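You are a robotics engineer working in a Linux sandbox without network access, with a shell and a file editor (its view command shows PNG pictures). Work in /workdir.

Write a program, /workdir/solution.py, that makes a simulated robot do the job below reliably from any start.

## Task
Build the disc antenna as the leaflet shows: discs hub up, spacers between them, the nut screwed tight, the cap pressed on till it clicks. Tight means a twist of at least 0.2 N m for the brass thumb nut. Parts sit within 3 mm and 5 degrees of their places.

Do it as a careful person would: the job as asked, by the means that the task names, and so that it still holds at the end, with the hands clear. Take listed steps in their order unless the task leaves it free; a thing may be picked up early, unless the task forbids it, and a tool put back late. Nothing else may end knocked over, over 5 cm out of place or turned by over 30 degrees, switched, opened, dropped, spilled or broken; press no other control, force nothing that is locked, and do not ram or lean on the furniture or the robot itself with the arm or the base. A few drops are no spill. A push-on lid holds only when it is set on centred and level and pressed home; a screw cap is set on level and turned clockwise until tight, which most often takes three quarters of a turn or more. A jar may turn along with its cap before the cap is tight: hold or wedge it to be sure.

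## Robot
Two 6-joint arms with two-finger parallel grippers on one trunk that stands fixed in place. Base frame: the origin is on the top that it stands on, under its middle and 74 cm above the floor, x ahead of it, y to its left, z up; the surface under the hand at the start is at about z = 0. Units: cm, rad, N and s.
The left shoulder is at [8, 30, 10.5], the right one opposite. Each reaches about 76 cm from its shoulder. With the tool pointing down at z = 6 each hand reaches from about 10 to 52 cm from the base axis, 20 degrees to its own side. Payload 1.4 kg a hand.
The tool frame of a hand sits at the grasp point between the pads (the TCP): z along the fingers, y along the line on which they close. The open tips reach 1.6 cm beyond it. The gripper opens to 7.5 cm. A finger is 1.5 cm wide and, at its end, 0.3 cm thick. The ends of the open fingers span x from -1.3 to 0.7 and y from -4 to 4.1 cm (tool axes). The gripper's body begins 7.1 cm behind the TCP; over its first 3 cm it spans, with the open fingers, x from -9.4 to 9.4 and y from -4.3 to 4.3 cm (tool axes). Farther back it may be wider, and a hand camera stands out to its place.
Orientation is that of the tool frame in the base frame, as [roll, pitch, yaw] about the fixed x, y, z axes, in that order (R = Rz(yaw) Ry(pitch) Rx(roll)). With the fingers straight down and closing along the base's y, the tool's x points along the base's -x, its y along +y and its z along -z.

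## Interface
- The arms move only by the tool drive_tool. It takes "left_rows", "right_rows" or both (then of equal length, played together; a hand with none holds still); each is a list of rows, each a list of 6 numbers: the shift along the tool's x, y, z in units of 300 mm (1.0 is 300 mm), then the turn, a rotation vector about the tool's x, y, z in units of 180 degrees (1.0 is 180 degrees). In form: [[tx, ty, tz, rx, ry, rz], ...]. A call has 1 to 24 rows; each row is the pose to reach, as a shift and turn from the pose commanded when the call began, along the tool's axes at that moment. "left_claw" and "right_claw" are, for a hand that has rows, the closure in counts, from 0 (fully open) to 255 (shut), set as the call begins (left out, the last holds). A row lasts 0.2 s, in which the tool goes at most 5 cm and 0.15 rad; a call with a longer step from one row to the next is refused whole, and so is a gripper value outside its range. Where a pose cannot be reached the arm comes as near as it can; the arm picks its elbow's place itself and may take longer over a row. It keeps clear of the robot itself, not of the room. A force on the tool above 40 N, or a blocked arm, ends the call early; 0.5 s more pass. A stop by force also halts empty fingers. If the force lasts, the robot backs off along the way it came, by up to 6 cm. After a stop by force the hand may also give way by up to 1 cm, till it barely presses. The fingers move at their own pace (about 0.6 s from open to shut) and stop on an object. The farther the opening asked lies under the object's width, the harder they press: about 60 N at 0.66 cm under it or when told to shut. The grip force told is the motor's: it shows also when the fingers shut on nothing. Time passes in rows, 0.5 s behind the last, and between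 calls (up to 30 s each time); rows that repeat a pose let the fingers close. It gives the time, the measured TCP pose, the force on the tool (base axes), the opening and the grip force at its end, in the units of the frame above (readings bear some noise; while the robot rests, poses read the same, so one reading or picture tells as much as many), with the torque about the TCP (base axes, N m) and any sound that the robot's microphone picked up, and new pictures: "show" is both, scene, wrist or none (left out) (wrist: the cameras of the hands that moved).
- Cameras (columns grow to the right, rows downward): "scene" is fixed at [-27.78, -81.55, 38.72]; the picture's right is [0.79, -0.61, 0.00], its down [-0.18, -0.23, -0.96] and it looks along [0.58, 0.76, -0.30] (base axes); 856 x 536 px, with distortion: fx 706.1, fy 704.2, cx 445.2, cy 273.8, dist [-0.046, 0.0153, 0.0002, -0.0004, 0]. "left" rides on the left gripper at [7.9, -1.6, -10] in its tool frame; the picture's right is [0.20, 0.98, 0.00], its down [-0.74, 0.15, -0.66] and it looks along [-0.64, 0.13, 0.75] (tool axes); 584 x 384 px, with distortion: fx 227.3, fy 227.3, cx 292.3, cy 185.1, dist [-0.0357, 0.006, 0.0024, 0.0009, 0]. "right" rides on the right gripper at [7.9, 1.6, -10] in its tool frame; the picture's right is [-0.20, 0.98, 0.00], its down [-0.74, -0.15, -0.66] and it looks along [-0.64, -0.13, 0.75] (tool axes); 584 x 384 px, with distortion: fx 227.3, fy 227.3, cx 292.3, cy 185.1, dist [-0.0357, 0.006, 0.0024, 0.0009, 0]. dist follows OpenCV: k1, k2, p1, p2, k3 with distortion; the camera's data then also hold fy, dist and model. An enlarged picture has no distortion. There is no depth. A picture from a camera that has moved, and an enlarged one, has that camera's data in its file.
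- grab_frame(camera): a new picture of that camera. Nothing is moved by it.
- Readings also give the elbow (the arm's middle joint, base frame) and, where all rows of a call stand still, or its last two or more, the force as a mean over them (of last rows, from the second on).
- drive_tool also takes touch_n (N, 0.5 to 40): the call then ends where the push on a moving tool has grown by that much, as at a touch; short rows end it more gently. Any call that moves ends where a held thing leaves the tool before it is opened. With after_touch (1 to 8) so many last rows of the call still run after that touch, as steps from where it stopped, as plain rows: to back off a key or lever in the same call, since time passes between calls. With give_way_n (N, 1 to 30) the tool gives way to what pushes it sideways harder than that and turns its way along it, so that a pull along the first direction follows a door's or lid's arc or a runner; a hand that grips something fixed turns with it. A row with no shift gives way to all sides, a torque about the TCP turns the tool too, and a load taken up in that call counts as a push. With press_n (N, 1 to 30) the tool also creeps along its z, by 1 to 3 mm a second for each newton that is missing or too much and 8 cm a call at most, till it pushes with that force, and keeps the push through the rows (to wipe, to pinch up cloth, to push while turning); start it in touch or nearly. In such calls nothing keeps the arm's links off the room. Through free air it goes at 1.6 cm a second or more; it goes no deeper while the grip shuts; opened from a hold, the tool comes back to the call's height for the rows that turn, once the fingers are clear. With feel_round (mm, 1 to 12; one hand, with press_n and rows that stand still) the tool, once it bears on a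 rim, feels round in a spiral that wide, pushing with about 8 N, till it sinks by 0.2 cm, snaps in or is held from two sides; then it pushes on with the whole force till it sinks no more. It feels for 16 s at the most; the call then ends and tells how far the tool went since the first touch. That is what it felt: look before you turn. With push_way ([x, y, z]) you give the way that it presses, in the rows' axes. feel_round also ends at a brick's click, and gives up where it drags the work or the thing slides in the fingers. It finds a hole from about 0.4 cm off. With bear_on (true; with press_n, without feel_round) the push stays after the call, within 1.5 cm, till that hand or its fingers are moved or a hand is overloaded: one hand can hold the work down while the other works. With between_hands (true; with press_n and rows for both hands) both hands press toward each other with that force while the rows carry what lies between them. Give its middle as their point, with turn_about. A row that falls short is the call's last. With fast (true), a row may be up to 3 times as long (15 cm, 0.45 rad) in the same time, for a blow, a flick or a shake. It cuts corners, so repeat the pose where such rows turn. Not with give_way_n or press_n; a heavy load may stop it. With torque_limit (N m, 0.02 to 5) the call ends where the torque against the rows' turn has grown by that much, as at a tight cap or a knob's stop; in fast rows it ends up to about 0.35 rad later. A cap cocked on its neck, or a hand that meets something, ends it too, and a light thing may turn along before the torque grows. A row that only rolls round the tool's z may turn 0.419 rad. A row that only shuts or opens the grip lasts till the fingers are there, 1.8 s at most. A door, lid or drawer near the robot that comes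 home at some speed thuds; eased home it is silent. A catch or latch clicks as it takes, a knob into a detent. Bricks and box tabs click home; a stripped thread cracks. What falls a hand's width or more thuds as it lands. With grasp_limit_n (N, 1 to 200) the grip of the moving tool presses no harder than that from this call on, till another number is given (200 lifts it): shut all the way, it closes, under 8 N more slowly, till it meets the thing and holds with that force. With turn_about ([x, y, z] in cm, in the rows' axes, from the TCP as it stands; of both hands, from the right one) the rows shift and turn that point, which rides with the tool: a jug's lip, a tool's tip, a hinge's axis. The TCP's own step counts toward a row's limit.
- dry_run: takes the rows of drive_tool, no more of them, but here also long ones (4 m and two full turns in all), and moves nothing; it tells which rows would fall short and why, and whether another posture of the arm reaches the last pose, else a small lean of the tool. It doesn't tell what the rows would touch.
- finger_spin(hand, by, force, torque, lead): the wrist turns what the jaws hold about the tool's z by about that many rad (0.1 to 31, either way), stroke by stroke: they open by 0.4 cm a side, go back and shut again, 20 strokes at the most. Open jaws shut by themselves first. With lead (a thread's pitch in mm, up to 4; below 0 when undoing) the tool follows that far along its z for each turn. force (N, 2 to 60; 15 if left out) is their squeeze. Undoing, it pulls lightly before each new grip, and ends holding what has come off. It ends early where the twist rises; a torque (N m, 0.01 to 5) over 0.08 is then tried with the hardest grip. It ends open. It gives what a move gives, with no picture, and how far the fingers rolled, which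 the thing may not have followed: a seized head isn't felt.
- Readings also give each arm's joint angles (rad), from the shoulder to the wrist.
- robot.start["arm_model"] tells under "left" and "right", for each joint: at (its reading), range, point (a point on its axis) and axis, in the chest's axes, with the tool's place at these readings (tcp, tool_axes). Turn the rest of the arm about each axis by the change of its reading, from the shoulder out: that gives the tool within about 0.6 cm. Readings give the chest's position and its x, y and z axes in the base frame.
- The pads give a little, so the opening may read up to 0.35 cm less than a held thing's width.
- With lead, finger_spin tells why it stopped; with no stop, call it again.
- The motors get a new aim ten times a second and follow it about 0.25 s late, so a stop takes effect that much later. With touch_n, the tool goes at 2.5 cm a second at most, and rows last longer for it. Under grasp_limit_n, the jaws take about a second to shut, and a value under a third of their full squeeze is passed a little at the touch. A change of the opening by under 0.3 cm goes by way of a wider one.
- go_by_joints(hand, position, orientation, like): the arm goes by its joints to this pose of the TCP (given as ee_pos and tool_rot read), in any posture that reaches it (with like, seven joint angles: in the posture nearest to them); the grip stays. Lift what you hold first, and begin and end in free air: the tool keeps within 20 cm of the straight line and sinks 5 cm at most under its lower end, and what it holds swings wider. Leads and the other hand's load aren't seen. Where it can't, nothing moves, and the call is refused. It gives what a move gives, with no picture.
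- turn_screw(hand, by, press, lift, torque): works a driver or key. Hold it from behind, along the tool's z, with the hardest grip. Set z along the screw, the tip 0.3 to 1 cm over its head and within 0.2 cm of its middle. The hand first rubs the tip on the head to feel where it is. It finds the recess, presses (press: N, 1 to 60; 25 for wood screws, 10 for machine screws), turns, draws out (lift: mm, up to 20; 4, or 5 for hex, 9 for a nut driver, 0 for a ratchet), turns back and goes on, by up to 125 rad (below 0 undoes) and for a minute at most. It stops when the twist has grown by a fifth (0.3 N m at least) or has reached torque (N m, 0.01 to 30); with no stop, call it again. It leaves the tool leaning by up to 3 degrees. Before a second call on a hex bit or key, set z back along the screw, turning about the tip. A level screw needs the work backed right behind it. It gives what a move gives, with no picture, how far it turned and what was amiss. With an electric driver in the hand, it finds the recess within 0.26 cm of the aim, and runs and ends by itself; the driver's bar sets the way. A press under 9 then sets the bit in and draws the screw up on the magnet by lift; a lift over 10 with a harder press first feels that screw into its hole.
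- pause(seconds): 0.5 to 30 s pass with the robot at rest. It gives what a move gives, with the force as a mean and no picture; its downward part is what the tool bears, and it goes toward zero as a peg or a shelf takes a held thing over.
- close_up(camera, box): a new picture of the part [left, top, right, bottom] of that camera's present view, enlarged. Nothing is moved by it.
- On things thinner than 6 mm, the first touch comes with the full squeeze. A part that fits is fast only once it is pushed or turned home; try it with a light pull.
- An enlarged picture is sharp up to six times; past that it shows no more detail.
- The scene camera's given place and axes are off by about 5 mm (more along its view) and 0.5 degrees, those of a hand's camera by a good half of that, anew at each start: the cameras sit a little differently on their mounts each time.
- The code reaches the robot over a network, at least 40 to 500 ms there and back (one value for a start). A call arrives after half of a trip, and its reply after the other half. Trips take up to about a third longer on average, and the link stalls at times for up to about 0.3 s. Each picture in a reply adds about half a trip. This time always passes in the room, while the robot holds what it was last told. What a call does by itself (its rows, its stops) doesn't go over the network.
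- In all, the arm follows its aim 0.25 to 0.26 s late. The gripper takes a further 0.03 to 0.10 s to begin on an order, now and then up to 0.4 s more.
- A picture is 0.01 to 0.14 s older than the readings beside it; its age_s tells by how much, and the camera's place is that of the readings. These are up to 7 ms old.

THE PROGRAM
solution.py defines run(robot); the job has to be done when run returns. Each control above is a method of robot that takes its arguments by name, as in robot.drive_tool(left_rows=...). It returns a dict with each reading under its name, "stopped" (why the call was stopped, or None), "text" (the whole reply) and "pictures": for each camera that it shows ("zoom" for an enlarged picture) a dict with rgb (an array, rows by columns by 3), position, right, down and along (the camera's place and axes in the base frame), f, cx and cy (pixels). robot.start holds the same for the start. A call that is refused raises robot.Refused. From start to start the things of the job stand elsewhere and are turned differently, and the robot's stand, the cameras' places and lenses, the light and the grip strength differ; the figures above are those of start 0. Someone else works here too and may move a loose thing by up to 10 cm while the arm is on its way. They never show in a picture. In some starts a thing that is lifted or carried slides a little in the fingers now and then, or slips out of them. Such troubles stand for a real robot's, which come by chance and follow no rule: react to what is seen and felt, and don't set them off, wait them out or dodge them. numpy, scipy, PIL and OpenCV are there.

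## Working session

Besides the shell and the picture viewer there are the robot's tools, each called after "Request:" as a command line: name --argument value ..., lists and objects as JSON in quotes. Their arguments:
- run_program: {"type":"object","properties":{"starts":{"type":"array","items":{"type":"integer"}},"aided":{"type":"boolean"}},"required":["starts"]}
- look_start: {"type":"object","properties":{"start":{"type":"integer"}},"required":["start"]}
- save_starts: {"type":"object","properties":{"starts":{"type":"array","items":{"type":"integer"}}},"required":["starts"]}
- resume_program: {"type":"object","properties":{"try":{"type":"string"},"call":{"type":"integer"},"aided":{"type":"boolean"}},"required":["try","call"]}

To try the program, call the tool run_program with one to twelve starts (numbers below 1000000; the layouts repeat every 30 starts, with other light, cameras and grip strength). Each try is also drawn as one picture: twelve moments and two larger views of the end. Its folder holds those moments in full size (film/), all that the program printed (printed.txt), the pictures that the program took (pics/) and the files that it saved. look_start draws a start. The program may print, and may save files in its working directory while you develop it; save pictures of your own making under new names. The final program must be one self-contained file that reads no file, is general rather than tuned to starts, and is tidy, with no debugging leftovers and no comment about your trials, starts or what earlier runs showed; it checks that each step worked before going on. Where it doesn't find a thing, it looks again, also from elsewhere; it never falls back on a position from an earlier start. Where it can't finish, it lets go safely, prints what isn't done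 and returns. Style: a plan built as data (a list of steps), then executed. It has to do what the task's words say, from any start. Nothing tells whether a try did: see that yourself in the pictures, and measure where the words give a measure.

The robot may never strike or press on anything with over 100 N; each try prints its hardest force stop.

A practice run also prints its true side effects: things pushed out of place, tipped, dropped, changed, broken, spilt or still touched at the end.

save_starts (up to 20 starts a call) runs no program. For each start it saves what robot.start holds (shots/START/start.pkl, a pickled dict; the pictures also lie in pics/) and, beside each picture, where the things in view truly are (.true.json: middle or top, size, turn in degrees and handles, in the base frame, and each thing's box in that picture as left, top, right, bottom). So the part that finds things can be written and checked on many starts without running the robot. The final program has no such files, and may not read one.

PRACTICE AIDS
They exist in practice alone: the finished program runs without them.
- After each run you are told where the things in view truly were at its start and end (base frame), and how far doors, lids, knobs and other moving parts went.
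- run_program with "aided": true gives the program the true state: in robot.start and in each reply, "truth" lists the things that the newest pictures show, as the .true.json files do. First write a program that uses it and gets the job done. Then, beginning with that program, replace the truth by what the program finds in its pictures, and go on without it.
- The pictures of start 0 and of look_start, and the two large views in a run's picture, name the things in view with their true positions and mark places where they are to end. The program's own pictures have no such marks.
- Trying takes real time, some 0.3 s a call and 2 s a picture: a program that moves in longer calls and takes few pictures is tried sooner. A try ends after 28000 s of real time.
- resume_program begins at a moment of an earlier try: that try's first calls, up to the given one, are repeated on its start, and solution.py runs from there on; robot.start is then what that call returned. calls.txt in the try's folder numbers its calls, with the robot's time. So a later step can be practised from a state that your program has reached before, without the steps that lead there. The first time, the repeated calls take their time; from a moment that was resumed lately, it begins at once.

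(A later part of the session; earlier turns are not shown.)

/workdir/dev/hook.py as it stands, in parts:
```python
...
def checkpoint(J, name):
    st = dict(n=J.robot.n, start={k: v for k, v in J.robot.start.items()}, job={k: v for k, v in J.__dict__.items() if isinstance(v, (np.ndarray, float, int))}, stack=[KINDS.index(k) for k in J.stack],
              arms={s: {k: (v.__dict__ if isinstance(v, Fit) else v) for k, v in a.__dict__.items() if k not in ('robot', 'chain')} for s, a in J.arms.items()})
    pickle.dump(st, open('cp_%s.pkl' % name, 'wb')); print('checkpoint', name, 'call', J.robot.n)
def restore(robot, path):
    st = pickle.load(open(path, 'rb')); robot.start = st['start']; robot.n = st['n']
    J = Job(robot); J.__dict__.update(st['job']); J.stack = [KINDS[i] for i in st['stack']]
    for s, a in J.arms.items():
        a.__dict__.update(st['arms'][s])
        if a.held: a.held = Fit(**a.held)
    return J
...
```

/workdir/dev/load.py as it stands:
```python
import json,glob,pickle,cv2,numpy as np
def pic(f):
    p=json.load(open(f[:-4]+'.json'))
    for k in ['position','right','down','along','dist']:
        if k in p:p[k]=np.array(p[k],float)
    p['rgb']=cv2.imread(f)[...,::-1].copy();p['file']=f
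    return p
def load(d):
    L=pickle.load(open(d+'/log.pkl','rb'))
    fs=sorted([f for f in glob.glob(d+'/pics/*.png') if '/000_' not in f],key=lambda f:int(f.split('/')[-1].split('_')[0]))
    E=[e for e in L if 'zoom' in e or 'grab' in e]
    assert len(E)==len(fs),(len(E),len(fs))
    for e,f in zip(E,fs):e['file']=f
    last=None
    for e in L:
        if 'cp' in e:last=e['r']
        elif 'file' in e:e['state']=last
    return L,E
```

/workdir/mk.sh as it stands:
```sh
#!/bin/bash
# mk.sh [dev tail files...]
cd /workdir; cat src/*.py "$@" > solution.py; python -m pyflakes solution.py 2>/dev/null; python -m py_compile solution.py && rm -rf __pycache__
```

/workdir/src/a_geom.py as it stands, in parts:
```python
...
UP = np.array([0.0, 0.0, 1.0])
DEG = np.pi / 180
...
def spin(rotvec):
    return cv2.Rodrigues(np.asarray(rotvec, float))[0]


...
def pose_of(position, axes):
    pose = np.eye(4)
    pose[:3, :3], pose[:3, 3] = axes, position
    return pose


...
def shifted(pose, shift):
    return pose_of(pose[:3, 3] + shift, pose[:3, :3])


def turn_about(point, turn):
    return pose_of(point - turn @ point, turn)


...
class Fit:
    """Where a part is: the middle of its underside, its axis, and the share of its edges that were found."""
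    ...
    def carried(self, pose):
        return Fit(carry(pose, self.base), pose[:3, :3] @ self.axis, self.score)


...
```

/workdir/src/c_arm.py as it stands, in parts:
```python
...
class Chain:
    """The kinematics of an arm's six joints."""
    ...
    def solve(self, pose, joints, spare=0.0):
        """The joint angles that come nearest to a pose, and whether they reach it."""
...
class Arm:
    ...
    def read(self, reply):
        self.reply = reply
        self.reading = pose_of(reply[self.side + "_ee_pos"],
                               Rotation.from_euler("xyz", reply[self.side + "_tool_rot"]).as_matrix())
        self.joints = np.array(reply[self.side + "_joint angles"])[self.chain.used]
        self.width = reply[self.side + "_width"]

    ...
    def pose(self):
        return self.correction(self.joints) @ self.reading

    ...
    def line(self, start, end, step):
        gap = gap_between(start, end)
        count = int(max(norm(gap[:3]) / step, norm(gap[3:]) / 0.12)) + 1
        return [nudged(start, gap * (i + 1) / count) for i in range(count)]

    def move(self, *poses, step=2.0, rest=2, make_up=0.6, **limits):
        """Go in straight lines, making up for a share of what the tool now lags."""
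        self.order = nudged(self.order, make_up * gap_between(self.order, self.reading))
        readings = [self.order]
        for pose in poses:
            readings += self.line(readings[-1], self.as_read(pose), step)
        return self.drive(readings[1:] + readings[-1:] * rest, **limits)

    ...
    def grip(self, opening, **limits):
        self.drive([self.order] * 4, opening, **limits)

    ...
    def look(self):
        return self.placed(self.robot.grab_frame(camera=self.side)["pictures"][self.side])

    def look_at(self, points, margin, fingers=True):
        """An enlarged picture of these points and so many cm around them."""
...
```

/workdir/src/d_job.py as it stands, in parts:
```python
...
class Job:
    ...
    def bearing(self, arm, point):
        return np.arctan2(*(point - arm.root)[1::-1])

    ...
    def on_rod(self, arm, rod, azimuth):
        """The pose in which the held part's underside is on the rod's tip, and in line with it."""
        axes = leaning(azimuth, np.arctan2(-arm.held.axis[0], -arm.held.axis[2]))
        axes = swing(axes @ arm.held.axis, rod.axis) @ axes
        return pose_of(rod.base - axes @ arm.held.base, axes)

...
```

Request:
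run_program --starts '[9,16,2]' --aided true

```text
start 9: the program ran to its end; ended at 636 s after 522 calls; force stops 0; side effects: da nut is still touched; picture: runs/018_start9/film.png
truly, at the start (base frame, cm): antenna foot middle [28.7, 5.8, 10.4], turned 148.0 degrees; large silver disc middle [35.0, 35.4, 1.0], turned -83.0 degrees; short white spacer middle [24.7, -17.1, 1.0], turned -180.0 degrees; copper disc middle [37.4, 25.0, 1.0], turned -83.0 degrees; short white spacer middle [24.1, -25.8, 1.0], turned -91.0 degrees; gold disc middle [23.3, 35.2, 1.0], turned -83.0 degrees; long black spacer middle [24.0, -32.8, 1.4], turned -91.0 degrees; small silver disc middle [23.8, 23.0, 1.0], turned -83.0 degrees; long black spacer middle [30.8, -18.9, 1.4], turned -91.0 degrees; small silver disc middle [26.2, 29.0, 1.0], turned -173.0 degrees; long black spacer middle [30.7, -25.9, 1.4], turned -91.0 degrees; small silver disc middle [38.0, -19.1, 1.0], turned 148.0 degrees; brass thumb nut middle [38.7, -27.2, 1.1], turned -91.0 degrees; red tip cap middle [38.6, -33.4, 1.2], turned -91.0 degrees; spacer tray middle [31.9, -25.9, 0.6], turned -91.0 degrees; disc tray middle [30.2, 30.0, 0.6], turned -83.0 degrees
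truly, at the end (base frame, cm): antenna foot middle [28.7, 5.8, 10.4], turned 148.0 degrees; large silver disc middle [28.7, 5.9, 3.2], turned -141.0 degrees; copper disc middle [28.7, 5.9, 5.5], turned -120.0 degrees; short white spacer middle [28.7, 5.8, 6.6], turned -9.0 degrees; gold disc middle [28.7, 5.8, 7.8], turned 172.0 degrees; long black spacer middle [28.7, 5.8, 9.4], turned 20.0 degrees; small silver disc middle [28.7, 5.8, 14.1], turned -138.0 degrees; long black spacer middle [28.7, 5.9, 15.7], turned -55.0 degrees; small silver disc middle [28.7, 5.8, 11.0], turned 112.0 degrees; long black spacer middle [28.8, 5.9, 12.6], turned -31.0 degrees; small silver disc middle [28.7, 5.9, 17.3], turned -173.0 degrees; brass thumb nut middle [28.9, 5.9, 21.6], turned -36.0 degrees; red tip cap middle [38.6, -33.6, 1.2], turned -90.0 degrees; disc tray middle [30.2, 30.0, 0.6], turned -83.0 degrees; blue test plug middle [20.9, 45.5, 0.6], turned 90.0 degrees; blue test plug middle [20.9, 49.5, 0.6], turned 90.0 degrees
own -0.4 [-0.04  0.03  0.16 -0.03 -0.4   0.19] [ 3.32 -0.71  3.1 ]
  down -0.7 [-0.06  0.04  0.12 -0.06 -0.12  0.21] [-1.85  0.47  0.2 ]
  down -3.650000000000001 [-0.08  0.09 -0.19 -0.02  0.3   0.26] [ 7.79 -0.45  4.  ]
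held score 0.75 [ 0.7  -0.01  1.84] [ 0.    0.   -0.01] [-0.02 -0.1   0.01] 1.43
checkpoint stack call 493
sighting 0 2.1118612 [ 37.92 -28.25   0.4 ]
inspect brass thumb nut score 0.89 [-0.16 -0.17  0.41] [ 0.05 -0.09  0.  ]
      learn [-0.41 -0.05  0.09] chi 6.0
azimuth 0.0 2.0 lean 32.0
inspect brass thumb nut score 0.88 [-0.03  0.09  0.18] [-0.13 -0.28  0.  ]
      learn [-0.18  0.13  0.28] chi 1.8
  down 1.7499999999999998 [-0.11 -0.07 -0.08  0.09  0.28  0.09] [ 3.59 -0.38  2.6 ]
inspect brass thumb nut score 0.84 [-0.04 -0.    0.17] [-0.23 -0.33  0.  ]
      learn [-0.17  0.23  0.33] chi 1.9
  down 0.9 [ 0.1  -0.04  0.09  0.09 -0.03  0.13] [-0.79 -1.66  4.3 ]
  down 0.4 [ 0.06  0.03  0.16  0.07 -0.16  0.12] [-0.56 -1.07  3.5 ]
  down 0 [-0.    0.02 -0.04  0.08 -0.05  0.06] [-0.34 -0.68  2.6 ]
gripped 2.47 53.8 [ 0.03  0.03 -0.05 -0.42 -0.23 -0.3 ]
held score 0.79 [0.69 0.03 1.87] [ 0.07  0.05 -0.02] [-0.6  -0.18  0.37] 2.47
held score 0.77 [0.69 0.02 1.89] [-0.01 -0.01  0.02] [ 0.1   0.06 -0.06] 2.47
rod score 9.1 out/side/up [-0.17 -0.05  0.38] tilt [0.02 0.   0.  ] eye [-12.41  -2.7    8.05]
      learn [ 0.05  0.17 -0.38 -0.01 -0.02] chi 18.1
      -> [-0.06 -0.03  0.09] [-0.06 -0.03  0.09] [28.87  5.19 20.7 ]
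rod score 12.6 out/side/up [ 0.01 -0.04  0.09] tilt [-0.07 -0.02  0.  ] eye [-13.2   -2.94   1.78]
      learn [-0.04  0.01 -0.09  0.02  0.07] chi 1.4
      -> [ 0.01 -0.04  0.02] [ 0.01 -0.03  0.02] [28.88  5.18 20.7 ]
  down 1.3 [-0.37 -0.08 -0.25 -0.05  1.25 -0.03] [6.89 0.78 3.4 ]
rod score 10.5 out/side/up [-0.08 -0.12  0.18] tilt [ 0.04 -0.01  0.  ] eye [-12.98   1.64   7.51]
      learn [-0.05  0.13 -0.18 -0.03 -0.03] chi 8.9
      -> [-0.02 -0.1   0.04] [-0.04 -0.1   0.04] [28.89  5.2  20.7 ]
  down 0.9 [-0.14 -0.03 -0.16  0.08  0.6  -0.1 ] [9.13 0.84 5.7 ]
  down 0.55 [-0.1   0.   -0.03  0.03 -0.02 -0.09] [ 7.9  -0.57  5.7 ]
  down 0.25 [-0.05  0.02 -0.08  0.04  0.11  0.02] [-2.08  0.07 -5.  ]
held score 0.80 [0.69 0.02 1.88] [ 0.01  0.   -0.01] [ 0.01 -0.05 -0.01] 2.47
rod score 10.3 out/side/up [ 0.07 -0.06  0.34] tilt [ 0.04 -0.    0.  ] eye [-12.77   1.64   6.53]
      learn [-0.09 -0.03 -0.34 -0.02 -0.03] chi 16.0
      -> [ 0.07 -0.03  0.1 ] [ 0.06 -0.05  0.1 ] [28.88  5.21 20.7 ]
checkpoint nut call 522
end

start 16: the program ran to its end; ended at 575 s after 530 calls; force stops 0; side effects: da nut is still touched; picture: runs/018_start16/film.png
truly, at the start (base frame, cm): antenna foot middle [42.0, 7.1, 10.4], turned 92.0 degrees; large silver disc middle [39.5, 35.3, 1.0], turned -84.0 degrees; copper disc middle [41.7, 24.9, 1.0], turned -84.0 degrees; short white spacer middle [27.8, -24.9, 1.0], turned -88.0 degrees; gold disc middle [27.7, 35.2, 1.0], turned -84.0 degrees; long black spacer middle [28.0, -31.9, 1.4], turned -88.0 degrees; small silver disc middle [27.5, 21.1, 1.0], turned 37.0 degrees; long black spacer middle [32.5, -19.4, 1.4], turned 26.0 degrees; small silver disc middle [32.5, 28.5, 1.0], turned -84.0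 degrees; long black spacer middle [34.4, -24.7, 1.4], turned -88.0 degrees; small silver disc middle [40.1, -17.6, 1.0], turned 161.0 degrees; brass thumb nut middle [42.4, -25.6, 1.1], turned -88.0 degrees; red tip cap middle [42.6, -31.8, 1.2], turned -88.0 degrees; disc tray middle [34.5, 29.9, 0.6], turned -84.0 degrees; spacer tray middle [35.6, -24.7, 0.6], turned -88.0 degrees; blue test lead middle [38.0, 47.5, 0.3]
truly, at the end (base frame, cm): antenna foot middle [42.0, 7.1, 10.4], turned 92.0 degrees; large silver disc middle [42.0, 7.2, 3.2], turned -125.0 degrees; copper disc middle [42.0, 7.2, 5.5], turned -107.0 degrees; gold disc middle [42.1, 7.1, 7.8], turned -147.0 degrees; long black spacer middle [42.1, 7.1, 9.4], turned -7.0 degrees; small silver disc middle [42.1, 7.1, 11.0], turned 6.0 degrees; long black spacer middle [42.1, 7.2, 15.7], turned 49.0 degrees; small silver disc middle [42.1, 7.1, 14.1], turned -112.0 degrees; long black spacer middle [42.1, 7.2, 12.6], turned -54.0 degrees; small silver disc middle [42.1, 7.1, 17.3], turned -172.0 degrees; brass thumb nut middle [42.3, 7.4, 21.6], turned -48.0 degrees; red tip cap middle [42.6, -31.8, 1.2], turned -88.0 degrees; disc tray middle [34.5, 29.9, 0.6], turned -84.0 degrees; blue test plug middle [25.9, 45.5, 0.6], turned 90.0 degrees; antenna leaflet middle [61.8, 0.7, 13.3], turned -92.0 degrees; blue test plug middle [25.9, 49.5, 0.6], turned 90.0 degrees
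 down -0.4 [-0.18  0.01 -0.23  0.07  0.69  0.  ] [10.52 -0.58  6.3 ]
  down -0.7 [-0.18  0.04 -0.19 -0.01  0.8   0.05] [11.02 -0.53  7.  ]
  down -3.650000000000001 [-0.23 -0.03 -0.14 -0.02  0.72 -0.07] [ 9.82 -0.56  5.2 ]
held score 0.61 [ 0.82 -0.02  1.76] [ 0.    0.01 -0.02] [-0.15 -0.26  0.13] 1.44
checkpoint stack call 501
sighting 0 1.2582583 [ 41.76 -25.52   0.4 ]
inspect brass thumb nut score 0.90 [-0.65 -0.01  0.38] [-0.17 -0.38  0.  ]
      learn [-0.38  0.17  0.38] chi 5.3
azimuth 0.0 2.0 lean 40.0
inspect brass thumb nut score 0.85 [0.02 0.14 0.22] [-0.   -0.19  0.  ]
      learn [-0.22  0.    0.19] chi 2.7
  down 1.7499999999999998 [-0.07  0.07 -0.01  0.03  0.11  0.26] [-0.59 -1.44  3.4 ]
inspect brass thumb nut score 0.82 [-0.01 -0.09  0.16] [-0.14 -0.24  0.  ]
      learn [-0.16  0.14  0.24] chi 1.5
  down 0.9 [ 0.06 -0.03 -0.01  0.06 -0.23 -0.04] [0.98 0.58 3.5 ]
  down 0.4 [ 0.07  0.01 -0.02  0.06 -0.24  0.07] [-0.1   0.01  3.  ]
  down 0 [ 0.04  0.07  0.02 -0.04 -0.02  0.11] [-0.39 -0.66  3.5 ]
gripped 2.45 59.0 [ 0.06 -0.03  0.02  0.07 -0.12 -0.16]
held score 0.69 [0.87 0.01 1.82] [ 0.12  0.07 -0.09] [-0.22  0.64  0.19] 2.45
held score 0.72 [0.86 0.01 1.84] [-0.01 -0.    0.02] [-0.01  0.    0.01] 2.45
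rod score 10.3 out/side/up [-0.3  -0.11  0.23] tilt [-0.02 -0.01  0.  ] eye [-13.01  -3.39   6.11]
      learn [ 0.13  0.29 -0.23  0.01  0.02] chi 25.5
      -> [-0.18 -0.06  0.04] [-0.15 -0.07  0.04] [41.2   7.59 20.7 ]
rod score 14.4 out/side/up [-0.04 -0.16  0.14] tilt [0.65 0.17 0.  ] eye [-13.4   -3.56  -0.38]
      learn [-0.07  0.13 -0.14 -0.32 -0.59] chi 15.0
      -> [-0.02 -0.15  0.04] [-0.01 -0.11  0.04] [41.22  7.56 20.7 ]
  down 1.3 [-0.36  0.05 -0.44 -0.02  1.4  -0.12] [10.88 -0.35  6.5 ]
rod score 11.7 out/side/up [-0.07 -0.12  0.2 ] tilt [ 0.01 -0.    0.  ] eye [-13.35   1.57   5.43]
      learn [-0.04  0.13 -0.2  -0.01 -0.01] chi 9.5
      -> [-0.01 -0.09  0.05] [-0.03 -0.1   0.05] [41.24  7.59 20.7 ]
  down 0.9 [-0.04 -0.01 -0.1  -0.17  0.16 -0.1 ] [12.58 -0.39  7.3 ]
  down 0.55 [-0.02 -0.01 -0.07 -0.18  0.17 -0.1 ] [7.94 0.46 3.3 ]
  down 0.25 [-0.03 -0.01 -0.06 -0.09  0.06 -0.03] [10.15  1.03  6.8 ]
held score 0.67 [0.88 0.02 1.82] [ 0.01  0.01 -0.02] [-0.03  0.07  0.03] 2.45
rod score 11.7 out/side/up [-0.06 -0.09  0.13] tilt [-0.07  0.01  0.  ] eye [-13.1    1.47   4.5 ]
      learn [-0.02  0.11 -0.13  0.05  0.04] chi 5.7
      -> [-0.02 -0.09  0.03] [-0.03 -0.08  0.03] [41.25  7.59 20.7 ]
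checkpoint nut call 530
end

start 2: the program crashed; ended at 28 s after 21 calls; force stops 0; side effects: none; picture: runs/018_start2/film.png
truly, at the start (base frame, cm): antenna foot middle [21.3, -12.8, 10.4], turned 173.0 degrees; large silver disc middle [30.8, 23.8, 1.0], turned -85.0 degrees; short white spacer middle [17.8, -32.5, 1.0], turned -90.0 degrees; copper disc middle [32.8, 13.4, 1.0], turned -85.0 degrees; short white spacer middle [17.8, -39.5, 1.0], turned -90.0 degrees; gold disc middle [19.0, 24.0, 1.0], turned -85.0 degrees; long black spacer middle [17.8, -46.5, 1.4], turned -90.0 degrees; small silver disc middle [19.1, 11.8, 1.0], turned -85.0 degrees; long black spacer middle [24.4, -32.5, 1.4], turned -90.0 degrees; small silver disc middle [23.6, 17.2, 1.0], turned -85.0 degrees; long black spacer middle [24.4, -39.5, 1.4], turned -90.0 degrees; small silver disc middle [34.2, -34.4, 1.0], turned -157.0 degrees; brass thumb nut middle [33.7, -40.1, 1.1], turned 156.0 degrees; red tip cap middle [32.4, -46.9, 1.2], turned -90.0 degrees; blue test lead middle [28.0, 37.5, 0.3]; spacer tray middle [25.6, -39.5, 0.6], turned -90.0 degrees
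truly, at the end (base frame, cm): antenna foot middle [21.3, -12.8, 10.4], turned 173.0 degrees; large silver disc middle [30.8, 23.8, 1.0], turned -85.0 degrees; short white spacer middle [17.8, -32.5, 1.0], turned -90.0 degrees; copper disc middle [32.8, 13.4, 1.0], turned -85.0 degrees; short white spacer middle [17.8, -39.5, 1.0], turned -90.0 degrees; gold disc middle [19.0, 24.0, 1.0], turned -85.0 degrees; long black spacer middle [17.8, -46.5, 1.4], turned -90.0 degrees; small silver disc middle [19.1, 11.8, 1.0], turned -85.0 degrees; long black spacer middle [24.4, -32.5, 1.4], turned -90.0 degrees; small silver disc middle [23.6, 17.2, 1.0], turned -85.0 degrees; long black spacer middle [24.4, -39.5, 1.4], turned -90.0 degrees; small silver disc middle [34.2, -34.4, 1.0], turned -157.0 degrees; brass thumb nut middle [33.7, -40.1, 1.1], turned 156.0 degrees; red tip cap middle [32.4, -46.9, 1.2], turned -90.0 degrees; spacer tray middle [25.6, -39.5, 0.6], turned -90.0 degrees; red test plug middle [15.9, -60.0, 0.6], turned 90.0 degrees
True [ 0.11 -0.06  0.19]
inspect small silver disc score 0.80 [ 0.29 -0.32 -0.67] [ 0.84  1.49 -0.  ]
      learn [ 0.67 -0.84 -1.49] chi 1.2
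inspect copper disc score 0.87 [ 0.92 -0.51 -0.08] [-0.04  0.13  0.  ]
      learn [ 0.08  0.04 -0.13] chi 0.2
inspect large silver disc score 0.85 [ 0.49 -0.14  0.09] [ 0.19  0.04 -0.  ]
      learn [-0.09 -0.19 -0.04] chi 0.4
True [-0.17  0.3   0.19]
inspect black spacer score 0.84 [ 0.16 -0.01 -0.45] [-0.47 -0.69  0.  ]
      learn [0.45 0.47 0.69] chi 1.3
inspect black spacer score 0.88 [ 0.14 -0.16  0.06] [-0.39 -0.69  0.  ]
      learn [-0.06  0.39  0.69] chi 0.3
inspect brass thumb nut score 0.91 [-0.57  0.34  0.63] [-0.32 -0.86  0.  ]
      learn [-0.63  0.32  0.86] chi 7.7
foot 2 0.8330972790718079 [ 23.19 -12.31   1.2 ]
rod score 16.3 out/side/up [ 0.44 -1.89  0.97] tilt [-1.22  0.45  0.  ] eye [-13.26   3.16   8.15]
      learn [ 1.62  1.12 -0.97  0.04 -1.3 ] chi 5.1
      -> [ 0.1  -1.7   0.02] [0.04 0.07 0.02] [ 21.57 -13.04  20.7 ]
   #21 None ["left hand out of reach, approached as far as the arm can: row 17 (row 17: the arm would meet the robot's body; short by 1.5 cm and 0.07 rad)", 'the left forearm leant on something, up to 14 N']
Traceback (most recent call last):
  File "solution.py", line 1090, in run
    try: main(Spy(robot))
         ~~~~^^^^^^^^^^^^
  File "solution.py", line 1096, in main
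    for a in (L, R): J.meet_rod(a)
                     ~~~~~~~~~~^^^
  File "solution.py", line 999, in meet_rod
    arm.travel(self.aside(arm, shifted(over(), UP * height), side))
    ~~~~~~~~~~^^^^^^^^^^^^^^^^^^^^^^^^^^^^^^^^^^^^^^^^^^^^^^^^^^^^^
  File "solution.py", line 728, in travel
    raise Trouble(f"the {self.side} arm was stopped on its way: {self.reply['stopped'] or 'out of reach'}")
<run_path>.Trouble: the left arm was stopped on its way: out of reach
```

```bash
cd /workdir && for s in 9 16; do echo; echo start $s; grep -E "^rod|=====|MISSED|down -0.4|down 0.25|no rod" runs/018_start$s/printed.txt | sed 's/out.side.up//; s/eye.*//' | head -62; done; grep -c MISSED runs/018_*/printed.txt; ls runs/018_start2/film | tail -3
```

```text
start 9
rod score 12.9  [-0.08  0.27  0.32] tilt [-1.11  0.18  0.  ] 
rod score 18.1  [0.39 0.12 0.15] tilt [-0.55 -0.23  0.  ] 
rod score 17.2  [-0.08 -0.16  0.07] tilt [-0.34 -0.04  0.  ] 
rod score 18.0  [ 0.06 -0.09 -0.08] tilt [-0.17  0.03  0.  ] 
rod score 18.1  [-0.04 -0.01  0.07] tilt [ 0.67 -0.09  0.  ] 
rod score 15.4  [ 0.11 -0.    0.44] tilt [1.67 0.4  0.  ] 
rod score 17.9  [-0.01 -0.01  0.09] tilt [ 0.76 -0.35  0.  ] 
rod score 17.9  [-0.03  0.13  0.04] tilt [ 0.2  -0.02  0.  ] 
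rod score 18.0  [ 0.02 -0.01  0.08] tilt [0.13 0.03 0.  ] 
rod score 18.0  [0.09 0.14 0.08] tilt [0.09 0.02 0.  ] 
===== large silver disc
rod score 17.8  [ 0.    0.09 -0.1 ] tilt [-0.14  0.03  0.  ] 
rod score 18.1  [0.02 0.07 0.01] tilt [ 0.27 -0.05  0.  ] 
  down 0.25 [ 0.01 -0.   -0.07 -0.02  0.26 -0.15] [ 4.88 -0.11  5.  ]
  down -0.4 [-0.04 -0.03 -0.11 -0.04  0.26 -0.16] [5.09 0.11 3.5 ]
===== white spacer
rod score 17.9  [-0.1   0.02 -0.03] tilt [-0.07 -0.02  0.  ] 
rod score 18.0  [-0.01 -0.16  0.03] tilt [-0.05 -0.01  0.  ] 
rod score 17.9  [-0.01  0.02  0.07] tilt [ 0.08 -0.01  0.  ] 
  down 0.25 [-0.06  0.09 -0.1   0.11  0.33  0.17] [7.97 0.38 4.5 ]
rod score 18.0  [ 0.01 -0.03  0.07] tilt [ 0.06 -0.01  0.  ] 
  down -0.4 [-0.   -0.01 -0.05 -0.13  0.14 -0.04] [8.27 0.11 5.7 ]
===== copper disc
rod score 17.9  [-0.01  0.05 -0.08] tilt [-0.19  0.03  0.  ] 
no rod
rod score 8.0  [-0.46 -0.1   0.42] tilt [0.01 0.   0.  ] 
  down 0.25 [ 0.05 -0.03  0.06  0.06  0.07 -0.17] [ 2.2  -0.17  1.1 ]
  down -0.4 [-0.02  0.02 -0.01  0.07 -0.07  0.05] [ 5.52 -0.31  3.4 ]
===== white spacer
rod score 17.8  [-0.04 -0.14 -0.04] tilt [-0.09 -0.02  0.  ] 
rod score 18.0  [-0.01 -0.14  0.02] tilt [-0.16 -0.03  0.  ] 
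rod score 17.8  [-0.    0.02  0.06] tilt [ 0.08 -0.01  0.  ] 
  down 0.25 [ 0.04  0.01  0.   -0.22  0.04  0.08] [8.68 0.02 5.5 ]
rod score 18.0  [ 0.03 -0.01  0.03] tilt [ 0.02 -0.    0.  ] 
  down -0.4 [-0.    0.08 -0.03  0.23  0.01  0.01] [ 6.76 -0.5   5.4 ]
===== gold disc
rod score 18.0  [ 0.04  0.   -0.03] tilt [-0.28  0.05  0.  ] 
rod score 18.1  [0.02 0.13 0.01] tilt [-1.51  0.29  0.  ] 
rod score 8.8  [-0.22  0.13  0.22] tilt [-0.16 -0.02  0.  ] 
  down 0.25 [ 0.01  0.05 -0.04  0.04  0.24  0.05] [ 5.39 -1.04  4.5 ]
  down -0.4 [ 0.01  0.02 -0.06 -0.09  0.19  0.08] [ 5.6  -0.96  3.4 ]
===== black spacer
rod score 17.6  [-0.05  0.02  0.01] tilt [-0.07 -0.02  0.  ] 
rod score 18.0  [0.   0.06 0.  ] tilt [-0.04 -0.01  0.  ] 
rod score 17.8  [-0.02 -0.11  0.03] tilt [ 0.03 -0.    0.  ] 
  down 0.25 [-0.08  0.02  0.01 -0.03  0.28  0.17] [7.91 0.49 6.9 ]
rod score 17.9  [-0.04 -0.12  0.06] tilt [ 0.07 -0.01  0.  ] 
  down -0.4 [ 0.04 -0.04 -0.07  0.05  0.11  0.07] [ 8.38 -0.04  5.9 ]
===== small silver disc
rod score 18.0  [ 0.06 -0.07 -0.05] tilt [-0.15  0.03  0.  ] 
rod score 18.1  [ 0.02 -0.08 -0.01] tilt [ 0.67 -0.12  0.  ] 
rod score 15.7  [-0.05 -0.01  0.08] tilt [-0.27 -0.03  0.  ] 
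  down 0.25 [ 0.06  0.   -0.08  0.09 -0.1  -0.03] [5.85 1.04 3.7 ]
  down -0.4 [ 0.07 -0.06 -0.06  0.01  0.04 -0.12] [6.08 0.13 3.7 ]
===== black spacer
rod score 17.9  [-0.04 -0.01 -0.03] tilt [0.04 0.01 0.  ] 
rod score 18.0  [-0.   -0.07 -0.02] tilt [-0.05 -0.01  0.  ] 
rod score 17.8  [ 0.01 -0.14  0.06] tilt [ 0.02 -0.    0.  ] 
  down 0.25 [ 0.04 -0.01  0.08  0.09 -0.02  0.18] [ 7.76 -0.56  6.1 ]
rod score 18.0  [0.01 0.04 0.03] tilt [ 0.05 -0.01  0.  ] 
  down -0.4 [ 0.03  0.04 -0.03 -0.08 -0.13  0.31] [ 7.7  -0.86  5.7 ]
===== small silver disc

start 16
rod score 17.7  [-0.12  0.89  0.14] tilt [ 0.19 -0.04  0.  ] 
rod score 18.2  [ 0.42 -0.03  0.  ] tilt [-0.01 -0.    0.  ] 
rod score 18.1  [-0.02 -0.13  0.01] tilt [-0.19 -0.02  0.  ] 
rod score 18.2  [ 0.01 -0.11  0.01] tilt [-0.14  0.04  0.  ] 
rod score 18.2  [ 0.17 -0.17  0.23] tilt [-0.06  0.01  0.  ] 
rod score 17.2  [0.08 0.18 0.31] tilt [-1.01 -0.27  0.  ] 
rod score 18.1  [0.36 0.04 0.2 ] tilt [ 0.09 -0.04  0.  ] 
rod score 18.1  [ 0.06  0.12 -0.1 ] tilt [-0.03  0.    0.  ] 
rod score 18.1  [ 0.04 -0.05 -0.04] tilt [0.04 0.01 0.  ] 
rod score 18.0  [0.03 0.14 0.11] tilt [0.24 0.05 0.  ] 
===== large silver disc
rod score 18.2  [-0.02  0.07 -0.05] tilt [-0.01  0.    0.  ] 
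rod score 18.2  [-0.02  0.15  0.05] tilt [-0.1   0.02  0.  ] 
  down 0.25 [ 0.04 -0.   -0.06 -0.    0.15 -0.05] [ 8.54 -0.05  5.  ]
  down -0.4 [-0.05  0.03  0.03 -0.08  0.4   0.07] [ 7.03 -1.59  5.4 ]
===== white spacer
rod score 18.1  [ 0.02  0.09 -0.02] tilt [0.1  0.03 0.  ] 
rod score 18.0  [-0.03  0.1   0.06] tilt [0.39 0.11 0.  ] 
rod score 18.1  [-0.02 -0.18  0.06] tilt [-0.07  0.01  0.  ] 
  down 0.25 [ 0.06 -0.04  0.07  0.07 -0.04 -0.26] [11.7   0.98  7.2 ]
rod score 18.1  [-0.   -0.21  0.02] tilt [ 0.03 -0.    0.  ] 
  down -0.4 [ 0.03 -0.02 -0.03  0.19  0.12 -0.42] [12.25  0.27  5.7 ]
===== copper disc
rod score 18.2  [-0.01  0.07 -0.01] tilt [ 0.05 -0.01  0.  ] 
rod score 18.2  [-0.05  0.13  0.06] tilt [ 0.02 -0.    0.  ] 
rod score 11.5  [ 0.08 -0.01 -0.01] tilt [-0.1  -0.01  0.  ] 
  down 0.25 [ 0.05  0.    0.04  0.06 -0.07  0.1 ] [10.13  0.23  5.8 ]
  down -0.4 [-0.07  0.    0.    0.07  0.15  0.04] [ 9.23 -0.22  5.7 ]
===== white spacer
rod score 18.1  [ 0.03  0.   -0.04] tilt [0.03 0.01 0.  ] 
rod score 18.0  [-0.03  0.07  0.04] tilt [0.49 0.13 0.  ] 
rod score 18.1  [-0.07 -0.1   0.05] tilt [-0.15  0.02  0.  ] 
  down 0.25 [-0.02 -0.03 -0.05 -0.03  0.07 -0.12] [12.15 -0.54  7.1 ]
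rod score 18.1  [ 0.03 -0.14  0.  ] tilt [-0.11  0.01  0.  ] 
  down -0.4 [-0.07  0.05  0.22  0.21 -0.12 -0.06] [8.86 0.63 7.6 ]
===== gold disc
rod score 18.2  [-0.03 -0.03 -0.03] tilt [-0.05  0.01  0.  ] 
rod score 18.2  [-0.14 -0.1   0.05] tilt [-0.08  0.02  0.  ] 
rod score 15.7  [-0.1  -0.12  0.13] tilt [-0.03 -0.    0.  ] 
  down 0.25 [ 0.05 -0.05 -0.05 -0.06 -0.2  -0.34] [8.61 0.62 5.5 ]
  down -0.4 [ 0.03 -0.03  0.18  0.11 -0.26 -0.21] [-8.05  0.92 -6.9 ]
===== black spacer
rod score 18.1  [ 0.08 -0.06 -0.02] tilt [-0.01 -0.    0.  ] 
rod score 18.0  [-0.03 -0.02  0.02] tilt [-0.03 -0.01  0.  ] 
rod score 18.1  [-0.04  0.    0.07] tilt [-0.08  0.01  0.  ] 
  down 0.25 [ 0.09  0.03  0.09 -0.03 -0.34  0.23] [-1.13  0.04 -3.8 ]
rod score 18.1  [ 0.    0.02 -0.01] tilt [-0.12  0.01  0.  ] 
  down -0.4 [ 0.05  0.   -0.03  0.1   0.1   0.23] [11.93 -0.65  7.6 ]
===== small silver disc
rod score 18.2  [-0.02 -0.03 -0.03] tilt [-0.11  0.03  0.  ] 
rod score 18.2  [-0.01 -0.08  0.04] tilt [-0.1   0.02  0.  ] 
rod score 18.2  [-0.06 -0.07  0.08] tilt [-0.11 -0.01  0.  ] 
  down 0.25 [ 0.01 -0.09  0.02 -0.06  0.09 -0.26] [9.33 0.24 5.6 ]
  down -0.4 [-0.08  0.05  0.16 -0.02 -0.43 -0.04] [ 3.84 -0.64  4.  ]
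===== black spacer
rod score 18.1  [ 0.03 -0.13 -0.04] tilt [-0.03 -0.01  0.  ] 
rod score 18.0  [-0.   -0.09  0.04] tilt [-0.15 -0.04  0.  ] 
rod score 18.1  [ 0.04 -0.01  0.02] tilt [-0.03  0.    0.  ] 
  down 0.25 [-0.01  0.02 -0.08  0.08  0.06  0.02] [10.55  0.11  6.  ]
rod score 18.1  [-0.08 -0.02  0.03] tilt [-0.03  0.    0.  ] 
  down -0.4 [ 0.   -0.03 -0.12  0.06  0.14 -0.09] [ 9.75 -0.49  3.9 ]
===== small silver disc
runs/018_start16/printed.txt:1
runs/018_start2/printed.txt:0
runs/018_start9/printed.txt:0
09_23s.png
10_28s.png
11_28s.png
```

View /workdir/runs/018_start2/film.png

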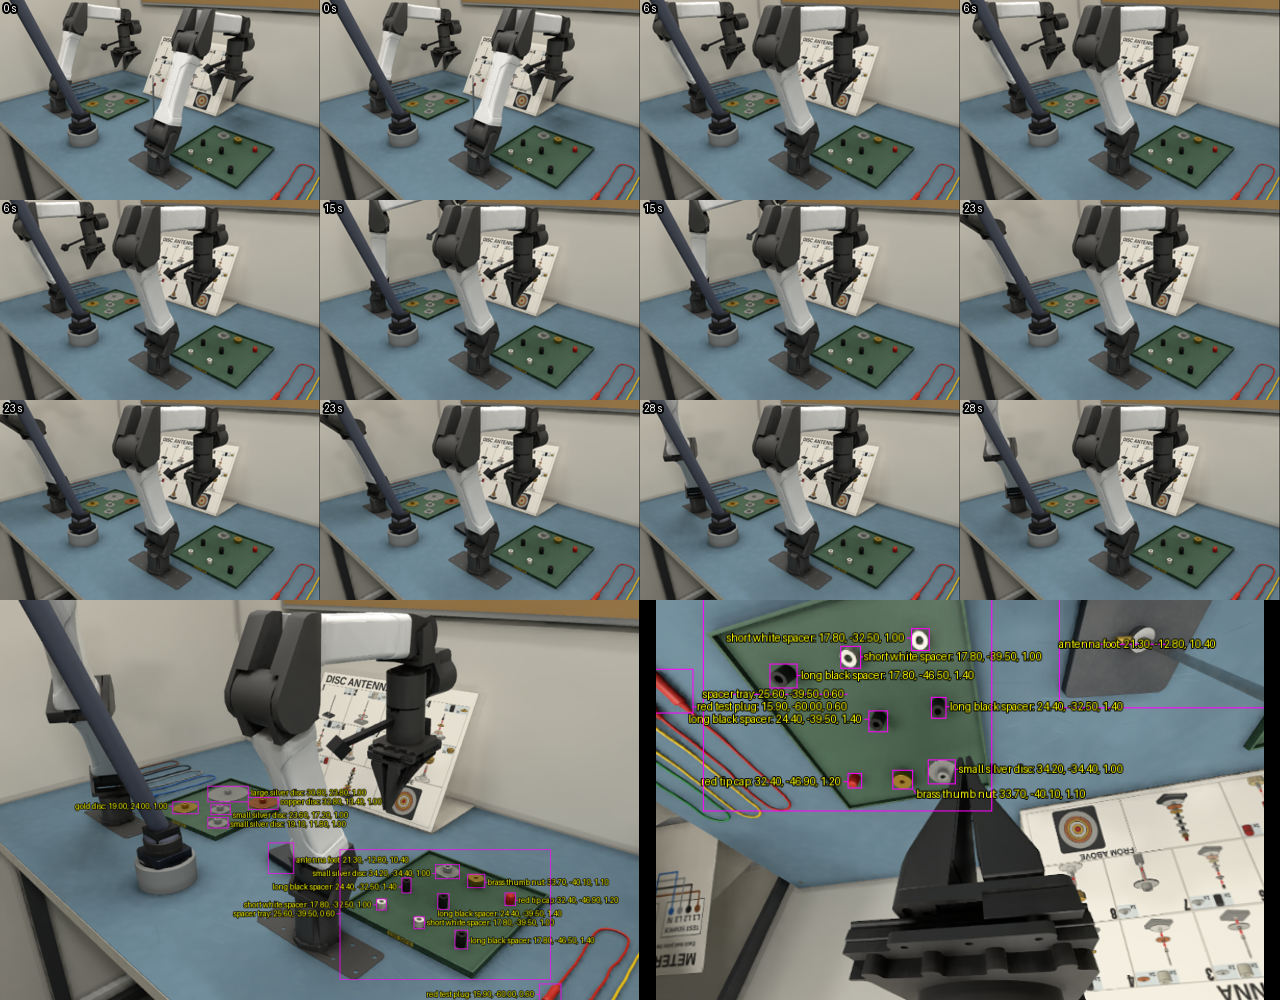

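```bash
cd /workdir
cat > dev/e9.py <<'E'
def tell(J, a, tag, az0):
    r = a.reply; F = spin(UP * az0)
    v = a.robot.grab_frame(camera=a.side)
    t = {x['name']: x for x in v.get('truth', [])}
    n = t.get('brass thumb nut'); f = t.get('antenna foot')
    held = a.held.carried(a.pose)
    print(tag, 'nut-rod', (held.base - a.rod) @ F, 'tilt', np.cross(UP, held.axis) @ F / DEG, 'F', r[a.side + '_force'] @ F, 'T', r[a.side + '_wrist_torque'] @ F, 'w', a.width, '| true', n and {k: v for k, v in n.items() if k in ('centre', 'turn', 'yaw')}, f and f['centre'])
    return n
def main(robot):
    J = restore(robot, '/workdir/runs/018_start9/cp_nut.pkl'); R = J.arms['right']
    az = J.bearing(R, R.rod)
    goal = J.on_rod(R, Fit(R.rod, UP), az)
    print(tell(J, R, 'start', az))
    for h in (0.1, -0.1, -0.3, -0.5, -0.7, -0.9, -1.1):
        R.move(shifted(goal, UP * h), make_up=0.0); tell(J, R, 'h %.1f' % h, az)
        if R.pose[2, 3] - goal[2, 3] - h > 0.35: break
    R.look_at([R.rod + UP, R.rod - 3 * UP], 0.5)
    low = shifted(goal, UP * h)
    for a in (-10, -20, -30, -40, -50):
        R.move(turn_about(R.rod, spin(UP * a * DEG)) @ low, make_up=0.0); tell(J, R, 'turn %d' % a, az + a * DEG)
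    R.look_at([R.rod + UP, R.rod - 3 * UP], 0.5)
    R.grip(3.4); tell(J, R, 'open', az)
    R.look_at([R.rod + UP, R.rod - 3 * UP], 0.5)
    checkpoint(J, 'set')
E
./mk.sh dev/hook.py dev/e9.py
```

```text
(no output)
```

Request:
resume_program --try "018_start9" --call 522 --aided true

```text
start 9: the program ran to its end; ended at 654 s after 24 calls; force stops 0; side effects: none; picture: runs/019_start9/film.png
truly, at the start (base frame, cm): antenna foot middle [28.7, 5.8, 10.4], turned 148.0 degrees; large silver disc middle [35.0, 35.4, 1.0], turned -83.0 degrees; short white spacer middle [24.7, -17.1, 1.0], turned -180.0 degrees; copper disc middle [37.4, 25.0, 1.0], turned -83.0 degrees; short white spacer middle [24.1, -25.8, 1.0], turned -91.0 degrees; gold disc middle [23.3, 35.2, 1.0], turned -83.0 degrees; long black spacer middle [24.0, -32.8, 1.4], turned -91.0 degrees; small silver disc middle [23.8, 23.0, 1.0], turned -83.0 degrees; long black spacer middle [30.8, -18.9, 1.4], turned -91.0 degrees; small silver disc middle [26.2, 29.0, 1.0], turned -173.0 degrees; long black spacer middle [30.7, -25.9, 1.4], turned -91.0 degrees; small silver disc middle [38.0, -19.1, 1.0], turned 148.0 degrees; brass thumb nut middle [38.7, -27.2, 1.1], turned -91.0 degrees; red tip cap middle [38.6, -33.4, 1.2], turned -91.0 degrees; spacer tray middle [31.9, -25.9, 0.6], turned -91.0 degrees; disc tray middle [30.2, 30.0, 0.6], turned -83.0 degrees
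truly, at the end (base frame, cm): antenna foot middle [28.7, 5.8, 10.4], turned 148.0 degrees; large silver disc middle [28.7, 5.9, 3.2], turned -141.0 degrees; copper disc middle [28.7, 5.9, 5.5], turned -120.0 degrees; short white spacer middle [28.7, 5.8, 6.6], turned -9.0 degrees; gold disc middle [28.7, 5.8, 7.8], turned 172.0 degrees; long black spacer middle [28.7, 5.8, 9.4], turned 20.0 degrees; small silver disc middle [28.7, 5.8, 14.1], turned -138.0 degrees; long black spacer middle [28.7, 5.9, 15.7], turned -55.0 degrees; small silver disc middle [28.7, 5.8, 11.0], turned 112.0 degrees; long black spacer middle [28.8, 5.9, 12.6], turned -31.0 degrees; small silver disc middle [28.7, 5.8, 17.3], turned -173.0 degrees; brass thumb nut middle [30.9, 14.9, 0.7], turned -113.0 degrees; red tip cap middle [38.6, -33.6, 1.2], turned -90.0 degrees; disc tray middle [30.2, 30.0, 0.6], turned -83.0 degrees; blue test plug middle [20.9, 45.5, 0.6], turned 90.0 degrees; blue test plug middle [20.9, 49.5, 0.6], turned 90.0 degrees
start nut-rod [-0.1  -0.08  0.2 ] tilt [0.05 0.14 0.  ] F [-2.08  0.08 -5.  ] T [-0.02  0.07 -0.08] w 2.47 | true {'centre': [28.9, 5.9, 21.6], 'yaw': -36.0} [28.7, 5.8, 10.4]
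{'name': 'brass thumb nut', 'centre': [28.9, 5.9, 21.6], 'size': [2.6, 2.6, 1.4], 'yaw': -36.0, 'tilt': 1, 'foot_top_z': [20.9, 22.4]}
h 0.1 nut-rod [-0.01 -0.03  0.11] tilt [0.04 0.08 0.  ] F [ 7.21 -0.08  5.6 ] T [-0.    0.08 -0.03] w 2.46 | true {'centre': [28.9, 6.0, 21.5], 'yaw': -36.0} [28.7, 5.8, 10.4]
h -0.1 nut-rod [ 0.03 -0.02  0.02] tilt [ 0.02 -0.15  0.  ] F [6.82 0.14 7.2 ] T [-0.02  0.13 -0.04] w 2.46 | true {'centre': [28.9, 6.0, 21.4], 'yaw': -36.0} [28.7, 5.8, 10.4]
h -0.3 nut-rod [ 0.04 -0.02 -0.02] tilt [ 0.1  -0.43  0.  ] F [ 4.07 -0.21  8.7 ] T [-0.07  0.14 -0.06] w 2.46 | true {'centre': [28.9, 6.0, 21.4], 'yaw': -36.0} [28.7, 5.8, 10.4]
h -0.5 nut-rod [ 0.05  0.02 -0.07] tilt [ 0.09 -0.55  0.  ] F [ 1.74 -0.3  11.9 ] T [-0.07  0.18 -0.1 ] w 2.46 | true {'centre': [28.9, 6.0, 21.4], 'yaw': -36.0} [28.7, 5.8, 10.4]
turn -10 nut-rod [ 0.24  0.11 -0.06] tilt [ 0.07 -1.3   0.  ] F [-4.37 -1.62  1.7 ] T [-0.02  0.06  0.07] w 2.46 | true {'centre': [29.0, 6.2, 21.4], 'yaw': -45.0} [28.7, 5.8, 10.4]
turn -20 nut-rod [ 0.61  0.35 -0.01] tilt [ 0.79 -1.73  0.  ] F [5.44 1.41 8.3 ] T [-0.06  0.14  0.1 ] w 2.46 | true {'centre': [29.3, 6.6, 21.4], 'yaw': -55.0} [28.7, 5.8, 10.4]
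turn -30 nut-rod [ 0.64  0.66 -0.17] tilt [ 1.45 -1.81  0.  ] F [-4.68 -4.57 -6.6 ] T [ 0.06 -0.06  0.09] w 2.46 | true {'centre': [29.3, 6.8, 21.3], 'yaw': -65.0} [28.7, 5.8, 10.4]
turn -40 nut-rod [0.56 0.73 0.  ] tilt [ 1.63 -1.33  0.  ] F [2.48 1.96 3.1 ] T [ 0.09 -0.02  0.08] w 2.46 | true {'centre': [29.3, 6.7, 21.4], 'yaw': -75.0} [28.7, 5.8, 10.4]
turn -50 nut-rod [ 0.33  0.91 -0.11] tilt [ 2.17 -0.55  0.  ] F [-3.54 -7.53 -8.3 ] T [0.11 0.01 0.09] w 2.46 | true {'centre': [29.2, 6.8, 21.3], 'yaw': -85.0} [28.7, 5.8, 10.4]
   #544 None ['heard: thud']
open nut-rod [ 0.58  0.26 -0.26] tilt [ 0.42 -1.25  0.  ] F [ 5.41 -0.06  3.4 ] T [ 0.08 -0.05  0.07] w 3.35 | true {'centre': [30.9, 14.9, 0.7], 'yaw': -113.0} [28.7, 5.8, 10.4]
checkpoint set call 546
```

```bash
cd /workdir
cat > dev/lag.py <<'E'
import sys; sys.path[:0]=['dev']
from dims import *
exec(open('src/c_arm.py').read())
def series(run, side):
    L=pickle.load(open(run+'/log.pkl','rb')); st=pickle.load(open(run+'/cp_stack.pkl','rb'))['start']
    ch=Chain(st['arm_model'][side],np.array(st['chest position']))
    P=lambda r: pose_of(r[side+'_ee_pos'],Rotation.from_euler('xyz',r[side+'_tool_rot']).as_matrix())
    cmd=P(st); qc=np.array(st[side+'_joint angles'])[ch.used]; out=[]
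    for e in L:
        rows=e['kw'].get(side+'_rows')
        if e['name']!='drive_tool' or not rows: continue
        path=[]
        for r in rows:
            p=cmd@pose_of(np.array(r[:3])*30,spin(np.array(r[3:])*np.pi)); qc,ok=ch.solve(p,qc); path.append(qc)
        cmd=p; q=np.array(e['r'][side+'_joint angles'])[ch.used]
        qr,_=ch.solve(P(e['r']),q)
        out.append((e['n'],np.array(path),qr,q,e['kw'].get('touch_n'),e['r'][side+'_force']))
    return ch,out
if __name__=='__main__':
    import matplotlib; matplotlib.use('Agg'); import matplotlib.pyplot as plt
E
python -c "import matplotlib" ; cat > /tmp/t.py <<'E'
import sys; sys.path[:0]=['dev']
from lag import *
W=1800;H=900;im=np.full((H,W,3),255,np.uint8)
for k,(run,side) in enumerate([('runs/018_start9','left'),('runs/018_start9','right'),('runs/018_start16','right')]):
    ch,S=series(run,side)
    print(run,side,'read vs FK', np.std([s[2]-s[3] for s in S],0)/DEG, np.mean([s[2]-s[3] for s in S],0)/DEG)
    for j in range(6):
        x0,y0=j*300,k*300
        cv2.rectangle(im,(x0,y0),(x0+299,y0+299),(0,0,0));cv2.line(im,(x0,y0+150),(x0+299,y0+150),(200,200,200));cv2.line(im,(x0+150,y0),(x0+150,y0+299),(200,200,200))
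        for d in(-1,1):cv2.line(im,(x0,y0+150+d*70),(x0+299,y0+150+d*70),(230,230,230))
        for a,b in zip(S,S[1:]):
            mv=(b[2][j]-a[2][j])/DEG; lag=(b[1][-1][j]-b[2][j])/DEG
            cv2.circle(im,(int(x0+150+np.arcsinh(mv*3)*25),int(y0+150-np.clip(lag,-2.1,2.1)*70)),2,(0,0,255) if b[4] else (255,0,0),-1)
cv2.imwrite('/tmp/a.png',im)
E
python /tmp/t.py
```

```text
runs/018_start9 left read vs FK [0.054 0.057 0.064 0.061 0.068 0.061] [ 0.012  0.045 -0.06   0.03   0.009  0.016]
runs/018_start9 right read vs FK [0.05  0.061 0.082 0.068 0.065 0.059] [-0.024  0.011 -0.047  0.027 -0.008 -0.026]
runs/018_start16 right read vs FK [0.045 0.08  0.138 0.096 0.064 0.052] [ 0.025 -0.061  0.117 -0.055  0.016  0.01 ]Traceback (most recent call last):
  File "<string>", line 1, in <module>
    import matplotlib
ModuleNotFoundError: No module named 'matplotlib'
```

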